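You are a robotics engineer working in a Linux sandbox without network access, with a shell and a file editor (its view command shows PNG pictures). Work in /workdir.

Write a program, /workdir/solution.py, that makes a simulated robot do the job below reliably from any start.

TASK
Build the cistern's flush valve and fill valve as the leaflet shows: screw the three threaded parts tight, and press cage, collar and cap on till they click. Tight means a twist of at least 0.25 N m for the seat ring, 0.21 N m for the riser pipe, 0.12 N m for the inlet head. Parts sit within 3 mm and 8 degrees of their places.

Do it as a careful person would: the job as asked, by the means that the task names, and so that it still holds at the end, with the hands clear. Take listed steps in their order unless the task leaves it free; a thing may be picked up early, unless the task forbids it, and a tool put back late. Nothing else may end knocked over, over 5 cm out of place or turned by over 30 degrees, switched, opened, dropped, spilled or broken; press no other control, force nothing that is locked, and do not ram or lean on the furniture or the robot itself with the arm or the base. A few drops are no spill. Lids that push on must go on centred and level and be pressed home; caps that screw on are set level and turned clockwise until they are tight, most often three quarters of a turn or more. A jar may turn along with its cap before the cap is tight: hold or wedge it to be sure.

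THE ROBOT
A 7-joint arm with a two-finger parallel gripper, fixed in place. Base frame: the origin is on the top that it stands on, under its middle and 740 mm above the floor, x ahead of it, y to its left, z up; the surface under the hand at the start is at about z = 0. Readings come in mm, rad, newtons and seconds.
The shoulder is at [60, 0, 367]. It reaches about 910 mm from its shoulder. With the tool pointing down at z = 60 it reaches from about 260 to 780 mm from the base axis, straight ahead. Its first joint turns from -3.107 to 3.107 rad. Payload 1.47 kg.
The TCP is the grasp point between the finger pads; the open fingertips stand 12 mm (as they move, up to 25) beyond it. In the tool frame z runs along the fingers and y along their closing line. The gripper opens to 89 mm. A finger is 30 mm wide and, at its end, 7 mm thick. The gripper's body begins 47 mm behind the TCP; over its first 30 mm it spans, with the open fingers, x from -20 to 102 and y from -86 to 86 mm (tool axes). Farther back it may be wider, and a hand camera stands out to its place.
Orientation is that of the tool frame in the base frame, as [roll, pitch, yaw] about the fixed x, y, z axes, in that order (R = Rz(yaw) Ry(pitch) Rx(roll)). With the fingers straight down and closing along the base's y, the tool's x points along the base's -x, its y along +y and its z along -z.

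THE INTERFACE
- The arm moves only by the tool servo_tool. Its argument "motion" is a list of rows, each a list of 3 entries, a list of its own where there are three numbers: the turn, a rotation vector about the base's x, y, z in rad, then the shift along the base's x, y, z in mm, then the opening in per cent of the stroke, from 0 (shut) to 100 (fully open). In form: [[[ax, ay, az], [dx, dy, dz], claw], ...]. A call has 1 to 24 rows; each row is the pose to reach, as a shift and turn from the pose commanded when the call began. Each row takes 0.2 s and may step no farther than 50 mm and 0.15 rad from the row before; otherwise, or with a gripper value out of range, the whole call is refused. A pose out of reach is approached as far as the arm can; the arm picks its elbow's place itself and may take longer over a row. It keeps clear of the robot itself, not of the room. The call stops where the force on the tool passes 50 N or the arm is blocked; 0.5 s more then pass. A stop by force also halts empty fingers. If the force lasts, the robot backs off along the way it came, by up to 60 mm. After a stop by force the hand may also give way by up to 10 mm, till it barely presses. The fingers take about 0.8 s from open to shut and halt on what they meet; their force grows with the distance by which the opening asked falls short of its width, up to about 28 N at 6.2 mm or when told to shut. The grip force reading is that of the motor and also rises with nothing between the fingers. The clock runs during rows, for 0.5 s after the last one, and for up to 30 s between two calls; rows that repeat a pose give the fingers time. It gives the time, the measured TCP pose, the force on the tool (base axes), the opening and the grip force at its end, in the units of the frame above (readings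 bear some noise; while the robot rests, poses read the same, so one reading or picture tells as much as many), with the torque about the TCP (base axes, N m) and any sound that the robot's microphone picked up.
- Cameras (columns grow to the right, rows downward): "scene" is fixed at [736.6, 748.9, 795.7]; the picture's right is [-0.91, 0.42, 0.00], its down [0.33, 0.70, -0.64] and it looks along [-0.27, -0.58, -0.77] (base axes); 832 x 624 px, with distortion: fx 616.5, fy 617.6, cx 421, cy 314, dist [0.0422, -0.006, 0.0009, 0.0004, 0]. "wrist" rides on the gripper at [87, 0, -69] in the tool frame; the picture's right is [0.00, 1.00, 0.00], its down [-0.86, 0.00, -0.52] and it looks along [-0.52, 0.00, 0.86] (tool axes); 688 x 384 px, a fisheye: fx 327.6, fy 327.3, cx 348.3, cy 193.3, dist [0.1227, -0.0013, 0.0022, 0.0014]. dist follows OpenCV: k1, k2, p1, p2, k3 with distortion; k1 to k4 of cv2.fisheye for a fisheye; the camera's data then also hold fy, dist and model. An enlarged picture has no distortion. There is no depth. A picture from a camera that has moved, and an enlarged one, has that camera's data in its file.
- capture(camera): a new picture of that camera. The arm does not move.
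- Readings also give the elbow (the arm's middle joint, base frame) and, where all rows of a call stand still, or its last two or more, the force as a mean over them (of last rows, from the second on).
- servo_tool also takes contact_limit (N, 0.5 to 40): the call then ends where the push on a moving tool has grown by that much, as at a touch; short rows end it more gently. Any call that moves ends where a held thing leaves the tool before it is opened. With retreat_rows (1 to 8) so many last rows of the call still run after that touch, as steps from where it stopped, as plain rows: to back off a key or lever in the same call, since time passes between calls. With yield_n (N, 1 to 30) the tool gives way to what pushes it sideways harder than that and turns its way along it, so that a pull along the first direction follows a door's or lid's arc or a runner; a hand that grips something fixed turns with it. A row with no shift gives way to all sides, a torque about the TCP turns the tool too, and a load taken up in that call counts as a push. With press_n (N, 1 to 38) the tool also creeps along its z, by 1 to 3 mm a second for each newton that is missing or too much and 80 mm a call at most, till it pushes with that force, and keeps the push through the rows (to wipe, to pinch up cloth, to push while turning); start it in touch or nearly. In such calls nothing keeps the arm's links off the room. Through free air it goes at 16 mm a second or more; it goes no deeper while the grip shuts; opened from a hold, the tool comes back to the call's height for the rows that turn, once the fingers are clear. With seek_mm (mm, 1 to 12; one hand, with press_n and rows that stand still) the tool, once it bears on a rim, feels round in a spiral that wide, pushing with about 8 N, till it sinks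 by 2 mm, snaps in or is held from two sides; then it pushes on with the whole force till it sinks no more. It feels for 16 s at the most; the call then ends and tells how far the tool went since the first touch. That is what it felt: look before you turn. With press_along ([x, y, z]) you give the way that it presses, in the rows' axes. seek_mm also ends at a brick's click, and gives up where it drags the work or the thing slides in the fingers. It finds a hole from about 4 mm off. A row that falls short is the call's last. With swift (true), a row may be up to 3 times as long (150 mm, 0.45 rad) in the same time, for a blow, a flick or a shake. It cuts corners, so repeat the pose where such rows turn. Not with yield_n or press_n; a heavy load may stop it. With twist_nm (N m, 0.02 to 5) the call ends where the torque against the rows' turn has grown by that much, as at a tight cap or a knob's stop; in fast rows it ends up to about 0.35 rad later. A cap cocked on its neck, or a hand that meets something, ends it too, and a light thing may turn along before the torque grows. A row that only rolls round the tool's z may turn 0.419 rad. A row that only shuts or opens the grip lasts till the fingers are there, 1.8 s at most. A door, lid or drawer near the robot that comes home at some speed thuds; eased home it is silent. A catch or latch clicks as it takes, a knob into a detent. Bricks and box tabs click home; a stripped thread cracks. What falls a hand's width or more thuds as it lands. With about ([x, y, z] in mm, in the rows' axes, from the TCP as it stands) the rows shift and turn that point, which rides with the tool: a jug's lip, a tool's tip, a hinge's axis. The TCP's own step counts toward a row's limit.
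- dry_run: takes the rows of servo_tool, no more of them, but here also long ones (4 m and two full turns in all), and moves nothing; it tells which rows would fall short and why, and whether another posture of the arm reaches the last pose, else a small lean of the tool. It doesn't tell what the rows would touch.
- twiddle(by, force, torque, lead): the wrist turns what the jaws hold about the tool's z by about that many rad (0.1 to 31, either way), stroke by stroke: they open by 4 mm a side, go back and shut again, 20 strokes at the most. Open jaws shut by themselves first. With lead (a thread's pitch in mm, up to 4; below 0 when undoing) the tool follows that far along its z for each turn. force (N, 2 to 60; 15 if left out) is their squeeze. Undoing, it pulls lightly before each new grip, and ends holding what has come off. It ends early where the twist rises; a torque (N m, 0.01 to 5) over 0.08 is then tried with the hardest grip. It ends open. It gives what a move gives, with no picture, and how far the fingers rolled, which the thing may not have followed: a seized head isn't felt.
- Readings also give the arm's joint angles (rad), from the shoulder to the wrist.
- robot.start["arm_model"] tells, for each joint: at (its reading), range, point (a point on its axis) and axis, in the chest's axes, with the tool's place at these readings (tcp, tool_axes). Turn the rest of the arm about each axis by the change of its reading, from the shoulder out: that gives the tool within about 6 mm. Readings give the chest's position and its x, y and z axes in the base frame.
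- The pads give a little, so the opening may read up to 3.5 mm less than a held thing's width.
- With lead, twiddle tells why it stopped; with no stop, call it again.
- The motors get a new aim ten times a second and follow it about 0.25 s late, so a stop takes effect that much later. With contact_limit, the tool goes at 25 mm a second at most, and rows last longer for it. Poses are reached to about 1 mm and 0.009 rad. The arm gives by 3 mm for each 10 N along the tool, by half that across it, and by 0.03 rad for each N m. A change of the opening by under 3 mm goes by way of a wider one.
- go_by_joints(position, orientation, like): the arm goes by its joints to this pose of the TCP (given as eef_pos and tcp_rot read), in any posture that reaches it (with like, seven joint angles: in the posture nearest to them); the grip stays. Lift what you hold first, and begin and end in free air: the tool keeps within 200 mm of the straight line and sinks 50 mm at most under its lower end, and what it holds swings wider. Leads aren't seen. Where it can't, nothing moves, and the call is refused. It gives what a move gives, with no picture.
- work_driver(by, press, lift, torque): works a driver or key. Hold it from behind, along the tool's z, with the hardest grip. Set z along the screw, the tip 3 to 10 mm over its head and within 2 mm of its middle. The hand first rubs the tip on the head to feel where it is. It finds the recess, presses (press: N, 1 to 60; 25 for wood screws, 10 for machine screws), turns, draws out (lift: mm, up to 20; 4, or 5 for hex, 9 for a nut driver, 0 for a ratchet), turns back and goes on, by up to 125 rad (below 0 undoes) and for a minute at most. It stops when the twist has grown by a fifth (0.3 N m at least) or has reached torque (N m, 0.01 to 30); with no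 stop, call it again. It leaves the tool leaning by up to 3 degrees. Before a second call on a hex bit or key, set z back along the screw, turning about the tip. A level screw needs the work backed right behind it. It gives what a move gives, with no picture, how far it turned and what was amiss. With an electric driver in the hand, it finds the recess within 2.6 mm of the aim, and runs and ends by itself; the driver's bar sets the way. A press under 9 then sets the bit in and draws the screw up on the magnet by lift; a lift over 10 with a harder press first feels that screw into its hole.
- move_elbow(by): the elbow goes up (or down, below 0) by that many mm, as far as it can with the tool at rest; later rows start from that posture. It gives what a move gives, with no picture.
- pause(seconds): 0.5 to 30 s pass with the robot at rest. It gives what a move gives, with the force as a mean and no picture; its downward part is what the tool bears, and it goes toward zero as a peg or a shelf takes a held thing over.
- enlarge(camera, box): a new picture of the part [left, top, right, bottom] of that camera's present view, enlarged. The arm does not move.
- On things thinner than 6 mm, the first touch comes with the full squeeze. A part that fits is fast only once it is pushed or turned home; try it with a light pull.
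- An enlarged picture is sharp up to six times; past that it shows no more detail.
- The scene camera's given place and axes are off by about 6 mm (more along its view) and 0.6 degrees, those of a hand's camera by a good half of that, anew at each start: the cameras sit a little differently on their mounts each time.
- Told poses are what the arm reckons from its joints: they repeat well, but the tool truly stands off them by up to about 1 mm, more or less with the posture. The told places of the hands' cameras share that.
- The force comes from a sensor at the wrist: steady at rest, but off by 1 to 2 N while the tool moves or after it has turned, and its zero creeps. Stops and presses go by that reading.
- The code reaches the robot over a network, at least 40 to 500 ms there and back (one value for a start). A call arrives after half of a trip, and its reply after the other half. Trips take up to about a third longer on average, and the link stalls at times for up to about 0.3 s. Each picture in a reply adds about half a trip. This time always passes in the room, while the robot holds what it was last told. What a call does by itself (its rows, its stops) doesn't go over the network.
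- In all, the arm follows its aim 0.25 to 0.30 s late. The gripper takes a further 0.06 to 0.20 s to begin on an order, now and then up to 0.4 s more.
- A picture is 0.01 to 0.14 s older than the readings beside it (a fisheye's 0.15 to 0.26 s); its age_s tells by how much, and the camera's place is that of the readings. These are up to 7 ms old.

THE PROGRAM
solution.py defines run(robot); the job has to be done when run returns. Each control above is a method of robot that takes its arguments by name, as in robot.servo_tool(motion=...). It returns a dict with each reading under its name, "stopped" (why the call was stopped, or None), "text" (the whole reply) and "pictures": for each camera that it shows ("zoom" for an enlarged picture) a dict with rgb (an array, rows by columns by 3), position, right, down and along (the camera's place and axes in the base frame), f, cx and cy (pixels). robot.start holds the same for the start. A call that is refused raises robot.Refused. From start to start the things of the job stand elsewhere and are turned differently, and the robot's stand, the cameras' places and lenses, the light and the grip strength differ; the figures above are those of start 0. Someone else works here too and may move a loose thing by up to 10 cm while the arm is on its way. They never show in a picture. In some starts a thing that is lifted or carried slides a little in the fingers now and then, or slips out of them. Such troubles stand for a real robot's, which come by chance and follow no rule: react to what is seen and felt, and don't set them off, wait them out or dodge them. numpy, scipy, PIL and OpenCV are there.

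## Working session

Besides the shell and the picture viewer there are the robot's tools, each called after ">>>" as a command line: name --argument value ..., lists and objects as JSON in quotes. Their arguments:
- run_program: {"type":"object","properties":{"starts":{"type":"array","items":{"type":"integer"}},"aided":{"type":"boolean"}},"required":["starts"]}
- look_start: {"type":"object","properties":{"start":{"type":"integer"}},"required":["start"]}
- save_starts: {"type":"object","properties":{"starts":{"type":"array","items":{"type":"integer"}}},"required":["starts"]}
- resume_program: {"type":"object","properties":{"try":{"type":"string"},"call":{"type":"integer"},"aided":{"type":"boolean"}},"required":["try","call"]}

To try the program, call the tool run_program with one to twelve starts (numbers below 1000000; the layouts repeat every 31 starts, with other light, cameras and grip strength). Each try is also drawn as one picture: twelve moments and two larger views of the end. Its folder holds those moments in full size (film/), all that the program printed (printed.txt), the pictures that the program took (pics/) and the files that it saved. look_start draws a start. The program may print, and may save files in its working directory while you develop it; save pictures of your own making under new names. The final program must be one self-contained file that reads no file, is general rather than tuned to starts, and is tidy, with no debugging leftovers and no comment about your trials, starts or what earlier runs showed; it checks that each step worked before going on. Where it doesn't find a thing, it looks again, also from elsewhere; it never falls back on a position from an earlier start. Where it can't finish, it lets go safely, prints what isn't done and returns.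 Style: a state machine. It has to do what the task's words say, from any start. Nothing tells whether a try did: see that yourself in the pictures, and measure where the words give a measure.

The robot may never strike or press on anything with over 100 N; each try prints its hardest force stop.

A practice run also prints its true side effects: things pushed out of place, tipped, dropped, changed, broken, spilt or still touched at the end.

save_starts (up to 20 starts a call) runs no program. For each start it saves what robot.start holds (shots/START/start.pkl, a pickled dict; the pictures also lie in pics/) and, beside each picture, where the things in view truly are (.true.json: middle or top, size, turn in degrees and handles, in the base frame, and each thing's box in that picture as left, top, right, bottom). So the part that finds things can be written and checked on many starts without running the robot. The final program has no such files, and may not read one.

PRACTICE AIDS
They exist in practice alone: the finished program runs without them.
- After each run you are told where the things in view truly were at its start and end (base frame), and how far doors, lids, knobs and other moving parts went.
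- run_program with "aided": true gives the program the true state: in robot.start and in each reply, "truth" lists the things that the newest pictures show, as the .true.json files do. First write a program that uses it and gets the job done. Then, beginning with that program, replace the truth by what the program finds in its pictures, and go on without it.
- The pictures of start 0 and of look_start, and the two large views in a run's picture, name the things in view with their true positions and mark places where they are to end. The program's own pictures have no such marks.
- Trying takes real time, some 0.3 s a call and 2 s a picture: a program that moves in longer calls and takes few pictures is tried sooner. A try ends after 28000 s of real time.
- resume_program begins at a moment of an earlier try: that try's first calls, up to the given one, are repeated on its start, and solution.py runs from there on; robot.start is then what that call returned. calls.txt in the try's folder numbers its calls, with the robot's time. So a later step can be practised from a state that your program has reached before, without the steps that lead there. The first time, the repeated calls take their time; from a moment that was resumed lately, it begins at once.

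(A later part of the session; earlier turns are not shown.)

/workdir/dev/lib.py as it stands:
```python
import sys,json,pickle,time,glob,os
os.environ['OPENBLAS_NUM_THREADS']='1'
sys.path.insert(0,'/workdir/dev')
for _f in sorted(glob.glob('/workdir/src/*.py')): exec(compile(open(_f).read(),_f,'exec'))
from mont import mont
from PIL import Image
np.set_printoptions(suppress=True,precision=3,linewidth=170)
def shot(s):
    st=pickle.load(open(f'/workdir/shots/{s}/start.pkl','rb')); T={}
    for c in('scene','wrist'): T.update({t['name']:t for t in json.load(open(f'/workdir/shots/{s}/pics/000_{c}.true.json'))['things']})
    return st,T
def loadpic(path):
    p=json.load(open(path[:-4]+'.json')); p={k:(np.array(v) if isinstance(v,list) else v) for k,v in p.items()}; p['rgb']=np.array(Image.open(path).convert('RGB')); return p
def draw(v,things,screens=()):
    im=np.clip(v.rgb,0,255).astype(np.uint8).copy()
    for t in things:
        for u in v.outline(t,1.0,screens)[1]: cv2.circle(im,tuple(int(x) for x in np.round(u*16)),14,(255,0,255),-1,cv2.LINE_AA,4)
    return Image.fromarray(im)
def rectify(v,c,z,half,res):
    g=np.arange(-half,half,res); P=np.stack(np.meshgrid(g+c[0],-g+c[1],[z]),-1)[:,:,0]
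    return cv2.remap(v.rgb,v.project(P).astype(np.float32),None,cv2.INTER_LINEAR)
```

```bash
cd /workdir && sed -n 1,30p runs/016_start30/log.txt | cut -c1-520; grep -h dry_run runs/*/log.txt | head -5 | cut -c1-700; grep -h -i "fall short\|would" runs/*/printed.txt | head -8 | cut -c1-500; head -60 runs/010_start30/printed.txt | cut -c1-220
```

```text
210 capture {'camera': 'wrist'} -> 
211 capture {'camera': 'scene'} -> 
212 servo_tool {'rows': 4, 'last': '([0.000 0.000 0.000], [0 0 130], 32.55)'} -> clock: 579.5 | eef_pos: [240.0, -280.0, 367.5] | tcp_rot: [3.135, -0.002, -1.264] | ft_force: [-0.1, -0.2, -0.4] | wrist_torque: [0.01, 0.01, -0.02] | opening: 28.9 | grasp_force: 0.0 | joint angles: [-2.313, 0.51, 1.745, 1.932, 2.618, -1.342, -2.29] | elbow: [7.0, -134.9, 626.9] | joints allow a turn about the tool's z of: [5.76, -1.222]
213 go_by_joints {'position': [240.55, -280.0, 367.35], 'orientation': [3.135, -0.0020000000000000018, -1.263], 'like': [np.float64(-0.9980701969192368), -0.2, 0, 2.3, 0, 1.1, np.float64(0.26493639576042893)]} -> clock: 587.8 | eef_pos: [240.8, -280.1, 367.1] | tcp_rot: [3.14, 0.0, -1.266] | ft_force: [0.1, 0.0, 0.1] | wrist_torque: [-0.01, 0.01, -0.01] | opening: 28.9 | grasp_force: 0.1 | joint angles: [-0.993, -0.49, -0.002, 2.388, -0.003, 1.246, 0.271] | elbow: [10.1, 77.0, 649.9]
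214 servo_tool {'rows': 21, 'last': '([0.001 -0.001 0.545], [438.2 -25.9 -292.32], 64.19)'} -> clock: 592.9 | eef_pos: [678.6, -305.5, 74.3] | tcp_rot: [3.136, -0.004, -0.723] | ft_force: [-0.2, -0.1, 0.2] | wrist_torque: [0.02, -0.03, 0.01] | opening: 56.7 | grasp_force: 0.0 | joint angles: [-0.546, 1.124, 0.157, 1.045, -0.178, 0.983, 0.344] | elbow: [309.1, -142.0, 447.0] | joints allow a turn about the tool's z of: [2.967, -3.665]
215 pause {'seconds': 0.5} -> clock: 594.2 | eef_pos: [678.6, -305.7, 75.1] | tcp_rot: [3.136, -0.005, -0.723] | ft_force: [0.0, 0.1, 0.1] | mean force: [-0.04, 0.11, 0.15] | wrist_torque: [0.0, 0.01, 0.0] | opening: 56.7 | grasp_force: 0.0 | joint angles: [-0.546, 1.121, 0.157, 1.047, -0.178, 0.981, 0.344] | elbow: [308.9, -141.9, 448.0]
216 enlarge {'camera': 'wrist', 'box': [278, 121, 432, 284]} -> 
217 servo_tool {'rows': 2, 'last': '([0.007 -0.001 0.003], [1.22 -0.43 -15.06], 64.19)'} -> clock: 596.2 | eef_pos: [679.8, -306.3, 59.7] | tcp_rot: [-3.14, 0.001, -0.717] | ft_force: [-0.1, 0.3, 0.4] | wrist_torque: [-0.04, -0.01, 0.0] | opening: 56.7 | grasp_force: 0.0 | joint angles: [-0.546, 1.166, 0.159, 1.012, -0.173, 0.979, 0.332] | elbow: [312.2, -143.9, 434.8] | joints allow a turn about the tool's z of: [2.967, -3.665]
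218 servo_tool {'contact_limit': 6, 'rows': 4, 'last': '([-0.001 0.000 -0.002], [0.01 0.19 -19.23], 64.19)'} -> clock: 597.9 | eef_pos: [679.6, -305.9, 40.8] | tcp_rot: [-3.14, 0.001, -0.717] | ft_force: [-0.1, 0.0, 0.2] | wrist_torque: [0.0, -0.02, 0.0] | opening: 56.7 | grasp_force: 0.1 | joint angles: [-0.543, 1.206, 0.155, 0.991, -0.173, 0.956, 0.33] | elbow: [313.8, -144.0, 423.1] | joints allow a turn about the tool's z of: [2.967, -3.665]
219 servo_tool {'rows': 1, 'last': '([0.000 0.000 0.000], [0.000 0.000 0.000], 0.00)'} -> clock: 599.9 | eef_pos: [679.5, -305.9, 40.8] | tcp_rot: [-3.14, 0.001, -0.717] | ft_force: [-0.1, 0.0, 0.0] | mean force: [-0.1, 0.03, 0.0] | wrist_torque: [0.01, -0.01, 0.0] | opening: 39.7 | grasp_force: 22.4 | joint angles: [-0.543, 1.206, 0.155, 0.993, -0.173, 0.956, 0.33] | elbow: [313.8, -144.0, 423.1] | joints allow a turn about the tool's z of: [2.967, -3.665]
220 servo_tool {'rows': 3, 'last': '([0.000 0.000 0.000], [0 0 35], 0.00)'} -> clock: 601.5 | eef_pos: [680.0, -305.6, 75.0] | tcp_rot: [-3.138, 0.001, -0.717] | ft_force: [0.0, -0.2, 0.1] | wrist_torque: [0.02, -0.01, -0.01] | opening: 39.7 | grasp_force: 22.9 | joint angles: [-0.565, 1.136, 0.194, 1.023, -0.206, 1.0, 0.347] | elbow: [308.0, -145.9, 443.0] | joints allow a turn about the tool's z of: [2.967, -3.665]
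221 servo_tool {'rows': 18, 'last': '([-0.002 -0.000 -0.302], [-334.57 42.85 185.03], 0.00)'} -> clock: 606.0 | eef_pos: [345.0, -263.0, 260.2] | tcp_rot: [-3.142, 0.005, -1.016] | ft_force: [-0.1, -0.3, 0.3] | wrist_torque: [0.04, -0.02, 0.0] | opening: 39.7 | grasp_force: 22.7 | joint angles: [-0.862, -0.182, 0.113, 2.438, 0.028, 0.89, 0.248] | elbow: [63.0, 5.0, 665.1] | joints allow a turn about the tool's z of: [2.793, -3.316]
222 pause {'seconds': 0.5} -> clock: 607.4 | eef_pos: [345.2, -263.4, 260.6] | tcp_rot: [-3.142, 0.005, -1.016] | ft_force: [0.0, 0.0, 0.2] | mean force: [0.12, -0.06, 0.11] | wrist_torque: [0.0, 0.0, -0.01] | opening: 39.7 | grasp_force: 22.3 | joint angles: [-0.862, -0.182, 0.113, 2.436, 0.028, 0.89, 0.248] | elbow: [63.0, 5.0, 665.1]
223 enlarge {'camera': 'wrist', 'box': [281, 171, 432, 330]} -> 
224 enlarge {'camera': 'wrist', 'box': [292, 58, 417, 215]} -> 
225 servo_tool {'rows': 2, 'last': '([-0.002 -0.000 -0.001], [10.87 -17.73 -6.38], 0.00)'} -> clock: 610.2 | eef_pos: [355.9, -281.4, 254.1] | tcp_rot: [-3.14, -0.001, -1.016] | ft_force: [-0.2, 0.0, 0.1] | wrist_torque: [-0.02, -0.03, 0.0] | opening: 39.7 | grasp_force: 23.0 | joint angles: [-0.867, -0.108, 0.105, 2.384, 0.017, 0.864, 0.243] | elbow: [76.9, -11.9, 664.1] | joints allow a turn about the tool's z of: [2.793, -3.316]
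226 servo_tool {'rows': 3, 'last': '([-0.000 0.000 -0.001], [0.03 0.11 -8.03], 0.00)'} -> clock: 611.6 | eef_pos: [355.5, -280.7, 245.6] | tcp_rot: [-3.14, -0.001, -1.016] | ft_force: [0.0, -0.1, -0.4] | wrist_torque: [0.01, 0.0, -0.02] | opening: 39.7 | grasp_force: 23.0 | joint angles: [-0.866, -0.094, 0.105, 2.396, 0.016, 0.838, 0.243] | elbow: [79.9, -15.2, 663.9] | joints allow a turn about the tool's z of: [2.793, -3.316]
227 servo_tool {'contact_limit': 6, 'rows': 24, 'last': '([-0.000 0.000 -0.001], [0.08 -0 -69.88], 0.00)'} -> clock: 617.3 | eef_pos: [356.0, -280.1, 176.2] | tcp_rot: [-3.14, -0.001, -1.016] | ft_force: [0.0, -0.2, 0.1] | wrist_torque: [0.03, 0.0, 0.0] | opening: 39.7 | grasp_force: 23.0 | joint angles: [-0.855, 0.058, 0.096, 2.464, -0.005, 0.618, 0.26] | elbow: [109.0, -49.1, 657.0] | joints allow a turn about the tool's z of: [2.793, -3.316]
228 servo_tool {'contact_limit': 6, 'rows': 5, 'last': '([-0.000 0.000 -0.001], [0.02 -0.1 -14.59], 0.00)'} -> clock: 619.2 | eef_pos: [356.5, -280.6, 161.7] | tcp_rot: [3.14, -0.002, -1.021] | ft_force: [-0.1, 0.1, 0.1] | wrist_torque: [-0.02, -0.02, 0.0] | opening: 39.7 | grasp_force: 22.8 | joint angles: [-0.852, 0.096, 0.093, 2.47, -0.021, 0.574, 0.278] | elbow: [116.1, -57.0, 654.2] | joints allow a turn about the tool's z of: [2.793, -3.316]
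229 capture {'camera': 'scene'} -> 
230 servo_tool {'rows': 1, 'last': '([0.000 0.000 0.000], [0.000 0.000 0.000], 59.68)'} -> clock: 621.2 | eef_pos: [356.7, -280.7, 161.9] | tcp_rot: [3.14, -0.002, -1.021] | ft_force: [-0.2, -0.1, -0.2] | mean force: [-0.2, 0.06, -0.12] | wrist_torque: [0.0, -0.03, 0.0] | opening: 52.9 | grasp_force: 0.0 | joint angles: [-0.852, 0.096, 0.093, 2.47, -0.019, 0.574, 0.278] | elbow: [116.1, -57.0, 654.2] | joints allow a turn about the tool's z of: [2.793, -3.316]
231 capture {'camera': 'scene'} -> 
232 servo_tool {'rows': 3, 'last': '([0.000 0.000 0.000], [0 0 41], 59.68)'} -> clock: 623.3 | eef_pos: [356.2, -280.4, 203.5] | tcp_rot: [3.14, -0.004, -1.021] | ft_force: [-0.1, -0.2, -0.3] | wrist_torque: [0.03, -0.01, -0.01] | opening: 52.9 | grasp_force: 0.0 | joint angles: [-0.846, -0.009, 0.089, 2.443, -0.002, 0.703, 0.265] | elbow: [96.9, -34.0, 659.9] | joints allow a turn about the tool's z of: [2.793, -3.316]
233 pause {'seconds': 0.5} -> clock: 624.6 | eef_pos: [356.2, -280.5, 203.1] | tcp_rot: [3.14, -0.002, -1.021] | ft_force: [-0.1, 0.1, -0.3] | mean force: [-0.15, 0.11, -0.26] | wrist_torque: [-0.03, -0.02, -0.01] | opening: 52.9 | grasp_force: 0.0 | joint angles: [-0.846, -0.007, 0.089, 2.443, -0.002, 0.703, 0.265] | elbow: [96.9, -35.0, 660.0]
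234 enlarge {'camera': 'wrist', 'box': [292, 116, 417, 241]} -> 
235 servo_tool {'rows': 15, 'last': '([0.002 -0.000 -0.451], [-149.15 -108.35 -116.57], 60.81)'} -> clock: 629.9 | eef_pos: [207.0, -389.3, 86.1] | tcp_rot: [3.138, -0.002, -1.473] | ft_force: [0.3, -0.1, -0.2] | wrist_torque: [0.0, 0.04, -0.01] | opening: 54.0 | grasp_force: 0.0 | joint angles: [-1.131, 0.339, -0.068, 2.443, 0.054, 0.36, 0.227] | elbow: [119.1, -133.9, 626.0] | joints allow a turn about the tool's z of: [3.665, -4.189]
236 pause {'seconds': 0.5} -> clock: 631.2 | eef_pos: [207.5, -389.2, 86.3] | tcp_rot: [3.138, -0.004, -1.471] | ft_force: [0.1, 0.1, -0.2] | mean force: [-0.01, 0.04, -0.26] | wrist_torque: [-0.02, 0.01, 0.0] | opening: 54.0 | grasp_force: 0.0 | joint angles: [-1.131, 0.337, -0.068, 2.445, 0.054, 0.358, 0.227] | elbow: [119.1, -133.9, 626.0]
237 enlarge {'camera': 'wrist', 'box': [283, 116, 429, 282]} -> 
238 servo_tool {'rows': 2, 'last': '([0.000 -0.001 0.002], [0.91 -0.09 -15.45], 60.81)'} -> clock: 633.3 | eef_pos: [207.9, -389.3, 71.1] | tcp_rot: [3.138, -0.004, -1.471] | ft_force: [0.2, 0.0, 0.0] | wrist_torque: [-0.01, 0.03, -0.01] | opening: 54.0 | grasp_force: 0.1 | joint angles: [-1.134, 0.387, -0.063, 2.436, 0.065, 0.316, 0.22] | elbow: [124.1, -146.0, 618.9] | joints allow a turn about the tool's z of: [3.665, -4.189]
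239 servo_tool {'contact_limit': 6, 'rows': 8, 'last': '([0.001 -0.001 0.000], [0 0.03 -39.08], 60.81)'} -> clock: 635.8 | eef_pos: [208.3, -388.9, 32.2] | tcp_rot: [3.14, -0.004, -1.471] | ft_force: [0.0, 0.3, 0.1] | wrist_torque: [-0.04, -0.01, 0.0] | opening: 54.0 | grasp_force: 0.1 | joint angles: [-1.147, 0.515, -0.044, 2.409, 0.084, 0.216, 0.204] | elbow: [136.1, -174.0, 596.2] | joints allow a turn about the tool's z of: [3.665, -4.189]
would fall short: row 1 (row 1: the arm is stretched; short by 293.0 mm and 0.0 rad; no clear posture reaches the last pose from here)
would fall short: row 1, 2 (row 1: joint 4 at its end (1 is at the shoulder); short by 79.0 mm and 0.0 rad; no clear posture reaches the last pose from here; it does with the tool turned by [-0.367, 0.367, 0.0] rad about the base axes)
would fall short: row 2 (row 2: the arm would meet the robot's body; short by 44.0 mm and 0.0 rad; no clear posture reaches the last pose from here; it does with the tool turned by [-0.175, 0.192, 0.052] rad about the base axes)
0 30 -0.25 ['2: the arm would m 44.0', 'ok', 'ok', 'ok', 'ok']
0 230 0 ['1: the arm would m 16.0', 'ok', 'ok', 'ok', 'ok']
1.57 30 -0.25 ['1: the arm would m 39.0', '1: the arm would m 11.0', 'ok', 'ok', 'ok']
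1.57 30 -0.5 ['1: the arm would m 35.0', 'ok', 'ok', 'ok', 'ok']
1.57 230 0 ['1: the arm would m 39.0', '1: the arm would m 21.0', 'ok', 'ok', 'ok']
   0.0 base scene 0.96 ((0.18, 0.00), (0.27, 0.28)) 
   0.0 leaflet 0.66 [320.85 -656.59 0] -186.66 
   0.0 stub scene outlet [357.25 -305.34 57.96] 0.60  <n001>
   0.0 stub scene inlet [234.04 -312.65 52.98] 0.61  <n002>
   8.4 base wrist 0.96 ((0.13, 0.00), (0.32, 0.32)) 
   8.4 stub wrist outlet [356.15 -276.21 49.94] 0.67  <n003>
   8.4 stub wrist inlet [241.86 -275.93 48.69] 0.66  <n004>
   8.4 calibration residuals [-0.015 0.265 -0.566 0.042 -0.010 -0.007 0.127 -0.001 0.058 0.055 -0.001 -0.009 0.107 0.004 0.016 -0.757] 
   8.4 mount [-0.05 0.93 -2.26 0 -0 -0] ([356.04 -276.17 30], [240.83 -276.01 30]) 
  15.8 stub wrist outlet [352.61 -278.88 52.18] 0.77  <n005>
  15.8 stub wrist inlet [237.33 -278.75 53.94] 0.78  <n006>
  15.8 calibration residuals [-0.923 0.413 -0.454 0.008 0.337 0.047 0.001 -0.197 0.001 -0.198 0.102 0.064 0.056 -0.147 -0.105 -0.803 0.012 -0.100 0.044 -0.040 0.145 -0.113] 
  15.8 mount [-3.23 1.45 -1.82 0 0 0] ([356.06 -280.11 30], [240.84 -279.96 30]) 
  21.8 stub wrist outlet [355.79 -279.99 52.42] 0.82  <n007>
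  21.8 stub wrist inlet [238.61 -278.89 52.08] 0.77  <n008>
  21.8 calibration residuals [-0.661 0.374 -0.487 -0.113 0.843 0.062 -0.018 -0.008 -0.024 -0.001 0.013 0.350 0.022 -0.320 -0.309 -0.828 -0.038 0.005 0.084 0.287 0.249 -0.148 0.145 0.222 0.207 -0.201 -0.523 -0.903] 
  21.8 mount [-2.31 1.31 -1.95 -0 0 0] ([355.71 -280.27 30], [240.36 -279.99 30]) 
  27.9 stub wrist outlet [356.03 -280.46 51.91] 0.77  <n009>
  27.9 stub wrist inlet [240.73 -280.25 53.85] 0.66  <n010>
  27.9 calibration residuals [-0.761 0.291 -0.458 0.092 0.665 0.225 0.006 0.001 0.010 -0.006 0.069 0.321 0.015 -0.236 -0.077 -0.858 0.020 0.116 0.025 0.330 0.390 -0.217 0.298 -0.117 0.117 -0.026 -0.953 -0.959 -0.193 -0.0
  27.9 mount [-2.66 1.02 -1.83 0 0 0] ([355.84 -280.25 30], [240.56 -280.11 30]) 
  27.9 calibration residuals [0.46 0.34 -0.59 0.97 -1.04 -0.12 0 -0 -0 -0 0.27 -0.19 -0.24 -0.2 0.25 -1.01] 
  27.9 leaflet 0.74 [319.03 -632.11 0] 175.92 
  34.1 identify scene outlet gasket 0.77 ((outlet gasket, 0.82)) [560.12 -408.61 4.26] [0.001 0.002 1.000]  <n011>
  34.1 identify scene inlet washer 0.74 ((inlet washer, 0.80)) [382.36 -131 4.02] [0.000 0.000 1.000]  <n012>
  34.1 identify scene seat ring 0.59 ((seat ring, 0.54)) [286.77 -159.62 14.33] [0.001 0.001 1.000]  <n013>
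  34.1 identify scene riser pipe 0.50 ((riser pipe, 0.62)) [-28.09 -344.3 81.33] [-0.002 -0.001 1.000]  <n014>
  34.1 identify scene flush seal 0.81 ((flush seal, 0.81)) [507.6 -108.23 3.77] [0.001 0.001 1.000]  <n015>
  34.1 identify scene fill float 0.29 ((fill float, 0.43), (overflow collar, 0.12)) [116.81 -204.75 22.48] [0.002 -0.000 1.000]  <n016>
  34.1 identify scene fill float 0.27 ((fill float, 0.21), (overflow collar, 0.69)) [473.08 -233.91 13.92] [0.001 0.002 1.000]  <n017>
  34.1 identify scene overflow tube 0.59 ((overflow tube, 0.70)) [187.9 -141.37 75.33] [-0.002 0.001 1.000]  <n018>
  34.1 identify scene inlet filter 0.67 ((inlet filter, 0.72)) [290.78 -438.9 14.39] [-0.000 -0.000 1.000]  <n019>
  34.1 identify scene flush float 0.87 ((flush float, 0.75), (head cap, 0.49)) [681.96 -307.08 13.32] [-0.000 0.002 1.000]  <n020>
  34.1 identify scene inlet head 0.40 ((inlet head, 0.55)) [204.91 -390.67 18.68] [0.001 0.000 1.000]  <n021>
  34.1 identify scene guide cage 0.93 ((guide cage, 0.70)) [609.64 -74.15 46.96] [-0.001 -0.000 1.000]  <n022>
  34.1 identify scene head cap 0.70 ((flush float, 0.35), (head cap, 0.83)) [44.18 -475.72 10.55] [0.001 0.001 1.000]  <n023>
  34.1 identify scene fill float 0.43 ((fill float, 0.42), (overflow collar, 0.44)) [123.1 -214.91 21.99] [0.592 -0.806 0.011]  <n024>
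  34.1 identify scene diaphragm 0.20 ((diaphragm, 0.18)) [-173.81 -430.94 15.27] [-0.160 0.839 0.520]  <n025>
  59.1 identify wrist fill float 0.89 ((fill float, 0.97), (overflow collar, 0.12)) [117.93 -205.61 23.15] [0.002 0.001 1.000]  <n026>
  59.1 identify wrist diaphragm 0.67 ((diaphragm, 0.82)) [-179.65 -442.33 8.46] [0.001 0.001 1.000]  <n027>
  59.1 ===== outlet gasket 
  68.0 inspect outlet gasket ([560.05 -405.53 5.49], [0.002 0.001 1.000], 0.91, [-0.07 3.08 1.23])  <n028>
  73.6 gripped 66.32 False 56.70 22.80 [-0.200 0.000 0.200] 
  75.1 gaps [45 45 45 45 45 45 44 44 44 44 44 44 44 44 44 45 45 45 45 45 45] 
  79.8 in hand [-0.19 0.26 18.68] [0.008 0.001 -1.000] [-0.458 0.259 0.271] [0.006 0.001 0.000] 0.73  <n029>
  79.8 guide [356.31 -279.7 52.16] [0.005 0.003 1.000] [0.470 0.551 0.162] 0.74  <n030>
  83.8 above [0.27 0.04 3.46] 
  86.5 lowered 0.00 False [1.06 0.35 1.32] [-0.8 0.9 2.8] (-0.02, 0.02, -0.02)  
  90.8 verify [1.01 -0.32 1.19] [0.003 0.002 1.000] (0.85, 0.85, 0.84, 0.41)  <n031>
  90.8 ===== inlet washer 
  96.0 inspect inlet washer ([381.58 -130.69 5.2], [-0.000 -0.001 1.000], 0.84, [-0.78 0.31 1.18])  <n032>
 101.6 gripped 23.37 False 29.70 22.40 [0.000 0.000 -0.100] 
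 103.1 gaps [23 23 23 23 23 23 23 23 23 23 23 23 23 23 23 23 23 23 23 23 23] 
 107.8 in hand [-0.31 0.64 20.5] [-0.006 -0.002 -1.000] [-0.31 0.64 -1.81] [-0.006 -0.002 0.000] 0.82  <n033>
 107.8 guide [241.33 -280.11 54.13] [0.003 -0.002 1.000] [0.771 -0.007 0.126] 0.83  <n034>
 111.8 above [0.19 0.33 3.58] 
 114.5 lowered 1.50 False [1.11 0.16 1.81] [0.100 0.400 -0.300] (-0.04, 0.01, 0.00)  
 118.6 verify [1.55 0.68 1.61] [-0.009 -0.003 1.000] (0.83, 0.83, 0.36, 0.39)  <n035>
 118.6 ===== seat ring 
 124.0 inspect seat ring ([287.34 -159.27 16.04], [0.000 -0.001 1.000], 0.73, [0.57 0.35 1.71])  <n036>
```

```bash
cd /workdir && cat shots/24/pics/000_scene.true.json | python3 -c "
import json,sys
d=json.load(sys.stdin)
for t in d['things']: print({k:v for k,v in t.items() if k!='box'})
print([k for k in d if k!='things'])"; cat dev/t1.py dev/t2.py; ls runs/016_start30 | head -50; grep -h -o "stopped in row [0-9]*: .*" runs/*/log.txt | sed 's/row [0-9]*/row N/' | sort | uniq -c
```

```text
{'name': 'outlet gasket', 'centre': [475.0, 343.0, 4.0], 'size': [56.0, 56.0, 8.0], 'yaw': -48.0, 'tilt': 0, 'foot_top_z': [0.0, 8.0]}
{'name': 'flush seal', 'centre': [591.0, 160.0, 4.0], 'size': [40.0, 40.0, 7.0], 'yaw': -162.0, 'tilt': 0, 'foot_top_z': [0.0, 7.0]}
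{'name': 'overflow tube', 'centre': [297.0, -110.0, 23.0], 'size': [37.0, 37.0, 150.0], 'yaw': 6.0, 'tilt': 87, 'foot_top_z': [-6.0, 52.0]}
{'name': 'flush float', 'centre': [538.0, 48.0, 13.0], 'size': [40.0, 40.0, 26.0], 'yaw': 46.0, 'tilt': 0, 'foot_top_z': [0.0, 26.0]}
{'name': 'inlet washer', 'centre': [286.0, 229.0, 4.0], 'size': [29.0, 29.0, 8.0], 'yaw': -18.0, 'tilt': 0, 'foot_top_z': [0.0, 8.0]}
{'name': 'fill float', 'centre': [435.0, -44.0, 22.0], 'size': [50.0, 50.0, 44.0], 'yaw': -128.0, 'tilt': 0, 'foot_top_z': [0.0, 44.0]}
{'name': 'inlet filter', 'centre': [78.0, -296.0, 15.0], 'size': [17.0, 17.0, 29.0], 'yaw': 132.0, 'tilt': 0, 'foot_top_z': [0.0, 29.0]}
{'name': 'diaphragm', 'centre': [257.0, -255.0, 8.0], 'size': [27.0, 27.0, 16.0], 'yaw': -10.0, 'tilt': 0, 'foot_top_z': [0.0, 16.0]}
{'name': 'seat ring', 'centre': [330.0, 286.0, 14.0], 'size': [55.0, 55.0, 28.0], 'yaw': 43.0, 'tilt': 0, 'foot_top_z': [0.0, 28.0]}
{'name': 'guide cage', 'centre': [598.0, 322.0, 47.0], 'size': [56.0, 56.0, 93.0], 'yaw': -140.0, 'tilt': 0, 'foot_top_z': [0.0, 93.0]}
{'name': 'overflow collar', 'centre': [617.0, 483.0, 14.0], 'size': [39.0, 39.0, 28.0], 'yaw': 24.0, 'tilt': 0, 'foot_top_z': [0.0, 28.0]}
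{'name': 'riser pipe', 'centre': [350.0, -163.0, 81.0], 'size': [29.0, 29.0, 134.0], 'yaw': -145.0, 'tilt': 0, 'foot_top_z': [14.0, 148.0]}
{'name': 'inlet head', 'centre': [322.0, 178.0, 19.0], 'size': [37.0, 37.0, 37.0], 'yaw': 122.0, 'tilt': 0, 'foot_top_z': [0.0, 37.0]}
{'name': 'head cap', 'centre': [221.0, 24.0, 11.0], 'size': [40.0, 40.0, 21.0], 'yaw': 139.0, 'tilt': 0, 'foot_top_z': [0.0, 21.0]}
{'name': 'peg block', 'centre': [350.0, -163.0, 20.0], 'size': [170.0, 52.0, 40.0], 'yaw': -145.0, 'tilt': 0, 'foot_top_z': [0.0, 40.0]}
{'name': 'leaflet', 'centre': [705.0, -76.0, 133.0], 'size': [420.0, 193.0, 265.0], 'yaw': -130.0, 'tilt': 0, 'foot_top_z': [0.0, 265.0]}
['time_s']
from lib import *
log,T=pickle.load(open('/workdir/runs/006_start30/views.pkl','rb')); fix=np.load('/workdir/dev/fix30.npy')
V=[View(l[1],fix) for l in log if l[0]=='base']
for sh,p in((OUTLET,[356,-280]),(INLET,[240,-280])):
    rays=[]
    for v in V:
        t=fit(v,home_in(v,Thing.standing(sh,p,28),25,by_colour=False),3,.001); print(sh.name,t.top,t.quality); rays.append((v.eye,unit(t.top-v.eye)))
    A=sum(np.eye(3)-np.outer(d,d) for e,d in rays); print(' tri',np.linalg.solve(A,sum((np.eye(3)-np.outer(d,d))@e for e,d in rays)))
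ims=[]
def grid(im,c,half,res,st=50):
    im=np.clip(im,0,255).astype(np.uint8).copy()
    for x in range(-1000,1000,st):
        for y in range(-1000,1000,st):
            cv2.circle(im,(int((x-c[0]+half)/res),int((c[1]+half-y)/res)),3 if x==y==0 else 1,(255,0,0),-1)
    return Image.fromarray(im)
ims.append(grid(np.mean([rectify(v,[300,-280],28,150,.5) for v in V],0),[300,-280],150,.5))
for s in (6,12,0):
    st,T=shot(s); v=View(st['pictures']['scene']); v.balance=v.table_balance(v.meet(v.centre,0)); O=[]
    for sh in (GASKET,SEAL,FILL_FLOAT,CAGE,COLLAR,DIAPHRAGM,SEAT,RISER,FLUSH_FLOAT,TUBE):
        t0=Thing(sh,np.array(T[sh.name]['centre']),UP); t=home_in(v,t0,50)
        if t.quality>.4: O.append((t0.middle,v.project(t.middle)))
    def res(x):
        v.remount(x*[6,6,9,.01,.01,.01]); return np.r_[np.concatenate([v.project(P)-u for P,u in O]),x*.5]
    r=least_squares(res,np.zeros(6),loss='soft_l1'); print(s,r.x,np.abs(res(r.x)).mean())
    ims.append(grid(rectify(v,[0,0],100,300,1)*1.4,[0,0],300,1))
mont(ims,'/workdir/v/m.jpg',2,600,600)
from lib import *
cv2.setNumThreads(1)
def job(s):
    st,T=shot(s); v=View(st['pictures']['scene']); v.balance=v.table_balance(v.meet(v.centre,0)); t0=time.time()
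    g=level_grid(700,14)+at_height(SHOULDER,0); g=g[v.shows(v.project(g))]
    q,c,yaw=find_panel(v,'white',np.vstack([border(106,44,30),border(85,25,30)]),border(135,75,20),g,np.arange(0,np.pi,np.pi/18))
    o=f'{s} base {q:.2f} {time.time()-t0:.1f}s'
    sc=[]
    for y in(yaw,yaw+np.pi):
        a=home_in(v,Thing.standing(OUTLET,c-55*heading(y),30),18); b=home_in(v,Thing.standing(INLET,c+60*heading(y),30),18); sc.append((a.quality+b.quality,y,a,b))
    _,yaw,a,b=max(sc,key=lambda x:x[0]); o+=f' {sc[0][0]:.2f} {sc[1][0]:.2f} d{level_distance(a.middle,b.middle):.0f} r{level_distance(a.middle,SHOULDER):.0f},{level_distance(b.middle,SHOULDER):.0f}'
    for sl in (63,):
        R=turn([np.radians(sl),0,0]); ins=np.vstack([border(203,141),border(170,110)])@R.T+[0,0,132]; out=border(222,160)@R.T+[0,0,132]
        q,lc,ly=find_panel(v,'white',ins,out,c+300*heading(yaw+np.pi/2)+level_grid(200,14),yaw+np.arange(-.6,.61,.1))
        o+=f' leaf {q:.2f} {((lc-c)@turn(yaw*UP))[:2].round()} {np.degrees(ly-yaw):.0f}'
        if 'leaflet' in T: L=T['leaflet']; o+=f" err {((L['centre']-lc)@turn(ly*UP))[:2].round()} {np.degrees(wrap(np.radians(L['yaw'])-ly)):.0f}"
    P=[t for n,t in T.items() if n not in('leaflet','peg block','riser pipe') and not t['tilt']]
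    o+=' mingap %.0f'%min(level_distance(p['centre'],q['centre'])-(p['size'][0]+q['size'][0])/2 for i,p in enumerate(P) for q in P[:i])
    return o
from multiprocessing import Pool
for r in Pool(2).imap(job,[int(a) for a in sys.argv[1:]] or range(31)): print(r,flush=True)
calls.txt
film
film.png
log.txt
n001.jpg
n002.jpg
n003.jpg
n004.jpg
n005.jpg
n006.jpg
n007.jpg
n008.jpg
n009.jpg
n010.jpg
n011.jpg
n012.jpg
n013.jpg
n014.jpg
n015.jpg
n016.jpg
n017.jpg
n018.jpg
n019.jpg
pics
printed.txt
solution.py
     17 stopped in row N: the force on the tool changed by as much as was asked; the commanded pose now lies on the row's line, as far along as the tool got
      1 stopped in row N: the held thing left the tool; the commanded pose is now the measured one
      4 stopped in row N: the torque grew by the amount asked; the commanded pose is now the measured one
```

```bash
cd /workdir && grep -n "dry_run" -A3 dev/e*.py | cut -c1-260 | head -30; grep -h -i -B1 -A1 "would fall" runs/*/printed.txt | cut -c1-200 | head -20; sed -n 60,140p runs/010_start30/printed.txt | cut -c1-200
```

```text
dev/e1.py:20:    print(robot.dry_run(motion=[[[0,0,0],[600,0,0],100]])['text'])
dev/e1.py:21:    print(robot.dry_run(motion=[[[0,0,0],[-300,0,-150],100]]))
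--
dev/e4.py:20:        t=robot.dry_run(motion=[[rv,(np.array([60+r,0,z+60])-A.cp).tolist(),60],[rv,(np.array([60+r,0,z])-A.cp).tolist(),60]])['text']
dev/e4.py-21-        return t
dev/e4.py-22-    seen=set()
dev/e4.py-23-    for rl in (0,1.57,2.7):
2.83 times; it has an f, cx and cy of its own
would fall short: row 1 (row 1: the arm is stretched; short by 293.0 mm and 0.0 rad; no clear posture reaches the last pose from here)
{'stopped': None, 'text': 'every row is in reach', 'every row is in reach': '', 'truth': [{'name': 'outlet gasket', 'centre': [504.0, 271.0, 4.0], 'size': [56.0, 56.0, 8.0], 'yaw': -15.0, 'tilt': 0, '
--
zero [  1.4  -0.4 -79.7] [-2. -8. -3.] 56.5 [0.2, 0.2, -0.1]
would fall short: row 1, 2 (row 1: joint 4 at its end (1 is at the shoulder); short by 79.0 mm and 0.0 rad; no clear posture reaches the last pose from here; it does with the tool turned by [-0.367, 0
every row is in reach
0 30 0 ['1: joint 4 at its  79.0', '1: joint 4 at its  54.0', '1: joint 4 at its  23.0', 'ok', 'ok']
would fall short: row 2 (row 2: the arm would meet the robot's body; short by 44.0 mm and 0.0 rad; no clear posture reaches the last pose from here; it does with the tool turned by [-0.175, 0.192, 0.0
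0 30 -0.25 ['2: the arm would m 44.0', 'ok', 'ok', 'ok', 'ok']
 124.0 inspect seat ring ([287.34 -159.27 16.04], [0.000 -0.001 1.000], 0.73, [0.57 0.35 1.71])  <n036>
 130.9 gripped -8.86 False 55.60 22.70 [-0.300 -0.200 -0.200] 
 132.3 gaps [48 48 48 48 48 48 48 48 48 48 48 48 48 48 48 48 48 48 48 48 48] 
 136.6 in hand [-0.18 0.65 11.19] [0.003 0.001 -1.000] [-0.228 0.654 0.428] [0.004 0.001 0.000] 0.74  <n037>
 136.6 guide [356.39 -279.64 52.3] [0.006 0.006 1.000] [0.548 0.611 0.303] 0.70  <n038>
 140.7 above [0.1 -0.03 3.91] 
 142.8 lowered -1.00 True [-0.29 1.19 6.32] [-0.700 -0.100 0.800] (0.03, -0.04, 0.03)  
 151.2 eef_pos: [355.5, -280.3, 69.2] | tcp_rot: [-3.14, 0.005, -2.185] | ft_force: [-0.3, -0.3, -0.2] | mean force: [-0.27, -0.09, 0.45] | wrist_torque: [0.02, -0.06, -0.03] | opening: 69.7 | grasp_f
 168.1 eef_pos: [355.2, -279.5, 67.9] | tcp_rot: [-3.14, 0.005, -3.1] | ft_force: [-0.5, -0.5, -0.1] | mean force: [-0.38, -0.51, -0.17] | wrist_torque: [0.03, -0.09, -0.05] | opening: 69.1 | grasp_fo
 184.6 eef_pos: [355.1, -279.7, 66.6] | tcp_rot: [3.136, 0.0, 2.274] | ft_force: [-0.5, -0.4, -0.2] | mean force: [-0.37, -0.45, -0.04] | wrist_torque: [-0.01, -0.1, -0.07] | opening: 69.9 | grasp_for
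 208.4 eef_pos: [355.4, -280.0, 66.1] | tcp_rot: [3.138, 0.003, 2.415] | ft_force: [-0.3, -0.7, 0.0] | mean force: [-0.37, -0.72, -0.04] | wrist_torque: [0.03, -0.06, -0.07] | opening: 69.9 | grasp_fo
 232.3 eef_pos: [354.8, -279.2, 64.9] | tcp_rot: [3.142, 0.007, 2.55] | ft_force: [-0.4, -0.6, -0.2] | mean force: [-0.29, -0.66, -0.07] | wrist_torque: [0.02, -0.08, -0.07] | opening: 69.9 | grasp_fo
 255.3 eef_pos: [355.5, -279.5, 63.6] | tcp_rot: [-3.136, 0.004, 2.69] | ft_force: [-0.6, -0.6, 0.0] | mean force: [-0.41, -0.59, -0.16] | wrist_torque: [0.02, -0.11, -0.06] | opening: 69.9 | grasp_fo
 277.6 eef_pos: [355.4, -279.7, 63.5] | tcp_rot: [3.138, -0.01, -1.592] | ft_force: [-0.3, -0.4, -0.4] | mean force: [-0.35, -0.3, -0.3] | wrist_torque: [0.04, -0.05, -0.01] | opening: 69.9 | grasp_fo
 282.2 verify [-0.948 -0.294 0.704] [-0.000 -0.001 1.000] (0.36, 0.89, 0.89, 0.28)  <n039>
 282.2 ===== riser pipe 
 288.7 inspect riser pipe ([-22.8 -343.01 81.53], [0.001 0.001 1.000], 0.68, [5.29 1.29 0.2])  <n040>
 295.0 gripped 62.75 False 20.00 22.90 [-0.200 0.100 0.200] 
 296.5 gaps [61 61 61 61 61 61 61 61 61 61 61 61 61 61 61 61 61 61 61 61 61] 
 305.4 in hand [1.65 0.97 55.38] [-0.003 -0.004 -1.000] [0.977 0.969 -0.592] [-0.001 -0.004 0.000] 0.64  <n041>
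 305.4 guide [241.14 -280.58 53.94] [0.001 0.000 1.000] [0.588 -0.477 -0.063] 0.83  <n042>
 309.3 above [0.61 -0.05 4.38] 
 311.5 lowered -1.00 True [-0.78 -1.18 5.11] [0.100 0.400 0.400] (-0.02, -0.01, 0.01)  
 320.0 eef_pos: [241.4, -279.3, 166.0] | tcp_rot: [3.14, 0.0, -2.429] | ft_force: [-0.2, -0.1, -0.2] | mean force: [-0.15, -0.02, -0.28] | wrist_torque: [-0.01, -0.04, -0.03] | opening: 29.7 | grasp_f
 336.0 eef_pos: [240.8, -279.8, 165.1] | tcp_rot: [3.14, 0.003, 2.948] | ft_force: [-0.3, -0.3, -0.1] | mean force: [-0.16, -0.64, -0.1] | wrist_torque: [0.0, -0.07, -0.07] | opening: 29.7 | grasp_for
 359.3 eef_pos: [240.2, -280.0, 163.4] | tcp_rot: [3.138, 0.002, 3.086] | ft_force: [-0.3, -0.2, -0.2] | mean force: [-0.37, -0.36, -0.11] | wrist_torque: [-0.01, -0.06, -0.06] | opening: 29.7 | grasp
 381.7 eef_pos: [239.8, -279.7, 161.9] | tcp_rot: [-3.137, 0.007, -3.065] | ft_force: [-0.4, -0.3, -0.2] | mean force: [-0.44, -0.23, -0.18] | wrist_torque: [0.0, -0.08, -0.06] | opening: 29.7 | grasp
 404.1 eef_pos: [240.1, -279.7, 161.1] | tcp_rot: [-3.129, 0.005, -2.932] | ft_force: [-0.4, -0.1, -0.3] | mean force: [-0.39, -0.21, -0.28] | wrist_torque: [-0.02, -0.07, -0.05] | opening: 29.7 | gra
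 426.7 eef_pos: [240.3, -279.5, 160.7] | tcp_rot: [-3.126, -0.003, -2.798] | ft_force: [0.0, 0.0, -0.3] | mean force: [0.05, -0.28, -0.19] | wrist_torque: [-0.04, -0.03, -0.04] | opening: 29.7 | grasp
 449.5 eef_pos: [241.1, -281.8, 160.4] | tcp_rot: [3.135, -0.021, -1.117] | ft_force: [-0.2, 0.4, -0.1] | mean force: [-0.12, 0.22, -0.08] | wrist_torque: [-0.06, -0.02, -0.01] | opening: 30.8 | grasp
 454.1 verify [-1.1 -0.5 -1.42] [-0.003 0.001 1.000] (0.51, 0.66, 0.47, 0.42)  <n043>
 454.1 ===== flush seal 
 461.5 inspect flush seal ([505.58 -108.71 5.05], [-0.001 0.001 1.000], 0.90, [-0.08 -0.46 1.28])  <n044>
 467.5 gripped 33.89 False 39.70 22.80 [-0.300 0.200 0.000] 
 469.0 gaps [1 -8 6 30 53 45 34 31 36 48 53 51 45 43 46 53 53 45 34 31 36] 
 473.7 in hand [0.37 -0.08 21.86] [-0.007 0.000 -1.000] [0.163 -0.081 -0.585] [-0.004 0.000 0.000] 0.89  <n045>
 473.7 guide [356.13 -280.77 67.85] [-0.001 -0.001 1.000] [0.204 0.123 -0.051] 0.81  <n046>
 477.6 above [-0.05 0.12 3.99] 
 478.7 lowered 9.50 False [0.16 0.32 13.94] [0.100 -0.200 0.000] (0.03, 0.01, 0.00)  
 482.6 verify [0.246 0.349 -0.035] [0.001 -0.001 1.000] (0.91, 0.91, 0.59, 0.41)  <n047>
 482.6 ===== fill float 
 489.4 inspect fill float ([118.33 -205.61 23.47], [0.001 -0.002 1.000], 0.91, [0.402 -0.002 0.312])  <n048>
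 496.3 gripped -25.70 False 50.50 22.70 [0.2 0.3 3.6] 
 498.4 gaps [52 52 52 52 52 52 52 51 51 51 51 51 51 52 52 52 52 52 52 52 52] 
 502.4 in hand [0.12 -0.54 19.74] [0.002 0.002 -1.000] [0.298 -0.537 -0.593] [-0.000 0.002 0.000] 0.87  <n049>
 502.4 guide [240.79 -280.32 172.8] [-0.003 0.002 1.000] [0.289 -0.478 0.610] 0.74  <n050>
 506.6 above [-0.18 0.37 3.16] 
 513.8 lowered -1.00 False [0.566 -0.106 -0.031] [-0.6 0 3.1] (-0.01, -0.07, -0.02)  
 518.1 verify [0.491 -0.061 -0.379] [-0.000 -0.002 1.000] (0.94, 0.94, 0.94, 0.33)  <n051>
 518.1 ===== overflow tube 
 523.5 inspect overflow tube ([189.26 -142.67 76.31], [-0.001 -0.000 1.000], 0.72, [1.37 -1.3 0.98])  <n052>
 529.9 gripped -32.23 False 24.80 22.40 [-0.300 0.100 0.000] 
 531.4 gaps [84 88 83 79 77 76 77 79 77 76 77 80 84 88 83 79 77 76 77 79 77] 
 536.0 in hand [-0.29 -0.53 64.02] [-0.004 0.003 -1.000] [-0.291 -0.533 0.123] [-0.004 0.003 0.000] 0.59  <n053>
 536.0 guide [356.17 -280.43 64.98] [0.002 -0.003 1.000] [-0.010 0.102 0.122] 0.87  <n054>
 540.2 above [0.52 -0.08 7.2] 
 542.5 lowered -1.00 False [0.923 -0.082 -0.976] [-0.300 0.500 0.400] (-0.05, -0.02, -0.01)  
 547.0 verify [0.874 -0.288 0.099] [0.000 -0.003 1.000] (0.75, 0.76, 0.59, 0.50)  <n055>
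 547.0 ===== inlet filter 
 553.4 inspect inlet filter ([293.07 -436.67 15.68], [-0.000 -0.001 1.000], 0.90, [2.29 2.23 1.29])  <n056>
 559.1 gripped 32.74 False 16.70 22.70 [-0.100 0.200 0.300] 
 560.6 gaps [76 76 76 76 76 76 70 66 65 67 73 76 73 66 65 68 76 76 70 66 65] 
 565.5 in hand [0.26 -0.36 29.34] [0.001 0.005 -1.000] [0.192 -0.363 -0.878] [0.002 0.005 0.000] 0.84  <n057>
 565.5 guide [240.67 -280.36 172.42] [-0.003 0.000 1.000] [0.169 -0.513 0.232] 0.79  <n058>
 569.6 above [-0.06 -0.13 3.84] 
 572.1 lowered 2.00 False [0.68 -0.51 1.87] [-0.200 0.000 0.200] (-0.03, -0.02, 0.00)  
 576.2 verify [0.48 0.19 1.24] [0.005 -0.010 1.000] (0.98, 0.98, 0.98, 0.35)  <n059>
 576.2 ===== flush float 
Traceback (most recent call last):
  File "solution.py", line 1260, in run
    J.pick(step)
    ~~~~~~^^^^^^
  File "solution.py", line 1174, in pick
    bench.travel(grasp.shifted((thing.shape.height - step.band[0] + 25) * UP))
    ~~~~~~~~~~~~^^^^^^^^^^^^^^^^^^^^^^^^^^^^^^^^^^^^^^^^^^^^^^^^^^^^^^^^^^^^^^
  File "solution.py", line 930, in travel
    self.arm.glide(self.route_to(goal))
```

```bash
cd /workdir && grep -h "heard" runs/*/log.txt | sed 's/| joint angles.*elbow[^|]*|//' | cut -c1-420; echo; cat runs/019_start30/printed.txt | cut -c1-200 | head -50
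```

```text
307 servo_tool {'contact_limit': 6, 'rows': 2, 'last': '([-0.000 0.001 -0.001], [0.01 -0.05 -5.93], 0.00)'} -> clock: 761.0 | eef_pos: [355.1, -280.7, 157.2] | tcp_rot: [3.141, -0.002, -1.801] | ft_force: [-0.8, -0.4, -0.7] | wrist_torque: [0.11, 0.19, 0.01] | opening: 55.6 | grasp_force: 22.8  joints allow a turn about the tool's z of: [1.92, -4.189] | heard: snap
359 servo_tool {'contact_limit': 6, 'rows': 6, 'last': '([0.001 0.000 -0.000], [0.09 -0.03 -15.53], 0.00)'} -> clock: 842.4 | eef_pos: [357.0, -281.2, 230.6] | tcp_rot: [3.134, -0.007, -0.756] | ft_force: [-0.9, 1.3, 4.7] | wrist_torque: [0.05, 0.14, 0.0] | opening: 40.0 | grasp_force: 22.1  joints allow a turn about the tool's z of: [2.967, -2.967] | heard: snap
361 servo_tool {'contact_limit': 5, 'rows': 7, 'last': '([0.000 0.000 0.000], [0 0 -6], 0.00)'} -> clock: 844.9 | eef_pos: [357.4, -281.6, 230.7] | tcp_rot: [3.134, -0.007, -0.756] | ft_force: [-0.5, 0.0, 0.9] | wrist_torque: [0.01, -0.04, 0.0] | opening: 40.0 | grasp_force: 22.7  joints allow a turn about the tool's z of: [2.967, -2.967] | heard: pop | stopped in row 5: the force on the tool changed by as much as wa
12 servo_tool {'rows': 1, 'last': '([0.000 0.000 0.000], [0.000 0.000 -0.600], 0)'} -> clock: 772.6 | eef_pos: [355.0, -280.8, 157.2] | tcp_rot: [3.141, -0.002, -1.801] | ft_force: [-0.3, 0.2, 3.2] | wrist_torque: [0.09, 0.15, 0.02] | opening: 55.6 | grasp_force: 22.8  joints allow a turn about the tool's z of: [1.92, -4.189] | heard: snap
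19 servo_tool {'rows': 1, 'last': '([0.000 0.000 0.000], [0.000 0.000 0.800], 0)'} -> clock: 779.6 | eef_pos: [355.5, -282.0, 161.6] | tcp_rot: [3.14, -0.002, -1.801] | ft_force: [-2.3, 0.9, -1.0] | wrist_torque: [0.14, 0.18, 0.0] | opening: 55.6 | grasp_force: 22.4  joints allow a turn about the tool's z of: [1.92, -4.189] | heard: pop
12 servo_tool {'rows': 1, 'last': '([0.000 0.000 0.000], [0.000 0.000 -0.600], 0)'} -> clock: 853.8 | eef_pos: [356.4, -280.5, 230.8] | tcp_rot: [3.135, -0.005, -0.756] | ft_force: [-0.2, 0.2, 1.6] | wrist_torque: [0.01, 0.03, -0.01] | opening: 40.0 | grasp_force: 22.6  joints allow a turn about the tool's z of: [2.967, -2.967] | heard: snap
18 servo_tool {'rows': 1, 'last': '([0.000 0.000 0.000], [0.000 0.000 -0.600], 0)'} -> clock: 859.7 | eef_pos: [357.4, -281.7, 230.6] | tcp_rot: [3.134, -0.007, -0.756] | ft_force: [-1.0, 0.8, 6.2] | wrist_torque: [0.04, 0.08, 0.0] | opening: 40.0 | grasp_force: 22.8  joints allow a turn about the tool's z of: [2.967, -2.967] | heard: pop
15 servo_tool {'rows': 1, 'last': '([0.000 0.000 0.000], [-0.363 0.344 0.000], 0)'} -> clock: 857.4 | eef_pos: [352.7, -277.5, 232.4] | tcp_rot: [3.134, -0.007, -0.756] | ft_force: [0.2, -0.4, 0.0] | wrist_torque: [0.02, 0.0, 0.0] | opening: 40.0 | grasp_force: 22.7  joints allow a turn about the tool's z of: [2.967, -2.967] | heard: pop
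22 servo_tool {'contact_limit': 2, 'rows': 15, 'last': '([0.000 0.000 0.000], [0 0 -22], 29.28)'} -> clock: 866.9 | eef_pos: [356.2, -281.2, 246.0] | tcp_rot: [3.135, -0.005, -0.764] | ft_force: [0.1, 0.2, 0.1] | wrist_torque: [-0.02, 0.01, 0.0] | opening: 26.5 | grasp_force: 0.1  joints allow a turn about the tool's z of: [2.967, -2.967] | heard: snap | stopped in row 12: the force on the tool changed by as much as 
28 servo_tool {'contact_limit': 3, 'rows': 20, 'last': '([-0.002 -0.001 -0.001], [-0.03 0.05 -79.77], 49.55)'} -> clock: 879.1 | eef_pos: [358.6, -280.2, 177.0] | tcp_rot: [-3.14, 0.602, -0.054] | ft_force: [0.1, 0.6, 1.1] | wrist_torque: [-0.01, 0.02, 0.01] | opening: 44.0 | grasp_force: 0.1  joints allow a turn about the tool's z of: [4.363, -2.793] | heard: snap | stopped in row 19: the force on the tool changed b

 842.4 on (356.40, -280.50, 232.70) (0.20, 0.00, -0.30) (0.00, 0.03, -0.01) False None 
 843.4 0.50 (356.30, -280.50, 232.70) (0.10, 0.10, -0.10) (-0.02, 0.02, 0.00) False None 
 844.5 1.00 (357.10, -281.30, 232.60) (-0.20, 0.30, 0.00) (-0.02, 0.00, 0.00) False None 
 845.6 1.50 (357.10, -281.40, 232.70) (0.00, 0.20, 0.00) (-0.01, 0.02, 0.00) False None 
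 846.7 0 (356.50, -280.70, 232.70) (-0.20, 0.40, 0.00) (-0.06, -0.02, -0.01) False None 
 847.7 -0.50 (356.40, -280.70, 232.50) (0.00, 0.40, -0.10) (-0.06, 0.00, 0.00) False None 
 848.8 -1 (355.80, -280.00, 232.60) (-0.10, -0.10, -0.40) (0.01, -0.02, -0.01) False None 
 849.9 -1.50 (355.80, -280.00, 232.50) (-0.10, 0.10, -0.40) (-0.03, -0.03, 0.00) False None 
 851.0 -2 (355.00, -279.20, 232.60) (0.00, -0.20, -0.50) (0.01, -0.01, 0.00) False None 
 852.0 -2.50 (355.00, -279.20, 232.60) (0.00, 0.20, -0.40) (-0.05, -0.01, -0.01) False None 
 853.1 -3 (354.20, -278.60, 232.50) (0.00, 0.00, -0.30) (-0.01, -0.01, 0.00) False None 
 854.2 -3.50 (354.30, -278.60, 232.50) (-0.10, 0.00, -0.20) (-0.02, -0.02, 0.00) False None 
 855.2 -4 (353.80, -278.20, 232.60) (1.00, -0.80, -0.10) (-0.03, -0.02, -0.01) False None 
 856.3 -4.50 (353.70, -278.10, 232.60) (1.00, -0.90, 0.10) (-0.05, -0.04, -0.01) False None 
 857.4 -5 (352.70, -277.50, 232.40) (0.20, -0.40, 0.00) (0.02, 0.00, 0.00) False pop 
 857.4 ((overflow tube, (354.00, -279.00, 128.00), -4.00, 2), (guide cage, (355.00, -280.00, 103.00), -10.00, 1), (overflow collar, (352.00, -277.00, 209.00), -118.00, 1)) 
 863.1 ((overflow tube, (355.00, -280.00, 128.00), -4.00, 0), (guide cage, (355.00, -280.00, 102.00), -10.00, 0), (overflow collar, (355.00, -280.00, 208.00), -119.00, 0)) 
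 866.9 (press, 2) (356.20, -281.20, 246.00) (0.10, 0.20, 0.10) (-0.02, 0.01, 0.00) True snap 
 870.1 ((overflow tube, (355.00, -280.00, 128.00), -4.00, 0), (guide cage, (355.00, -280.00, 102.00), -10.00, 0), (overflow collar, (355.00, -280.00, 207.00), -119.00, 0)) 
 870.1 tool z [-0.564 0.033 -0.825] x [0.824 -0.049 -0.565] 
 879.1 (cage press, 3) (358.60, -280.20, 177.00) (0.10, 0.60, 1.10) (-0.01, 0.02, 0.01) True snap 
 879.1 ((overflow tube, (355.00, -280.00, 128.00), -4.00, 0), (guide cage, (355.00, -280.00, 103.00), -10.00, 0), (overflow collar, (355.00, -280.00, 207.00), -119.00, 0)) 
 884.6 beside (358.00, -280.40, 175.80) (0.30, 0.00, 0.80) (0.00, 0.01, 0.01) True None 
 886.3 grip (358.90, -281.10, 177.70) (-0.20, 0.10, 4.60) (-0.14, -0.02, 0.03) False None 
 888.0 lift (358.60, -280.50, 178.20) (0.80, -0.20, 1.10) (-0.04, -0.03, 0.02) False None 
 888.0 ((overflow tube, (355.00, -279.00, 128.00), -5.00, 1), (guide cage, (355.00, -280.00, 103.00), -10.00, 0), (overflow collar, (355.00, -281.00, 207.00), -119.00, 1)) 
 890.5 push (358.60, -280.50, 178.20) (0.00, 0.10, 0.50) (-0.03, 0.03, 0.01) True None 
 893.1 lift (357.40, -280.60, 185.50) (-0.20, 0.50, -0.60) (-0.04, 0.00, 0.03) False None 
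 893.1 ((overflow tube, (354.00, -279.00, 136.00), -5.00, 1), (guide cage, (355.00, -280.00, 103.00), -10.00, 0), (overflow collar, (354.00, -281.00, 215.00), -119.00, 1)) 
 897.0 push (358.20, -280.70, 178.00) (-0.40, 0.50, 0.60) (-0.05, 0.00, 0.02) True None 
 898.7 open (358.20, -280.60, 177.90) (-0.30, 0.20, -0.10) (-0.03, -0.02, 0.02) False None 
 898.7 ((overflow tube, (355.00, -279.00, 128.00), -5.00, 0), (guide cage, (355.00, -280.00, 103.00), -10.00, 0), (overflow collar, (355.00, -279.00, 207.00), -120.00, 0)) 
```

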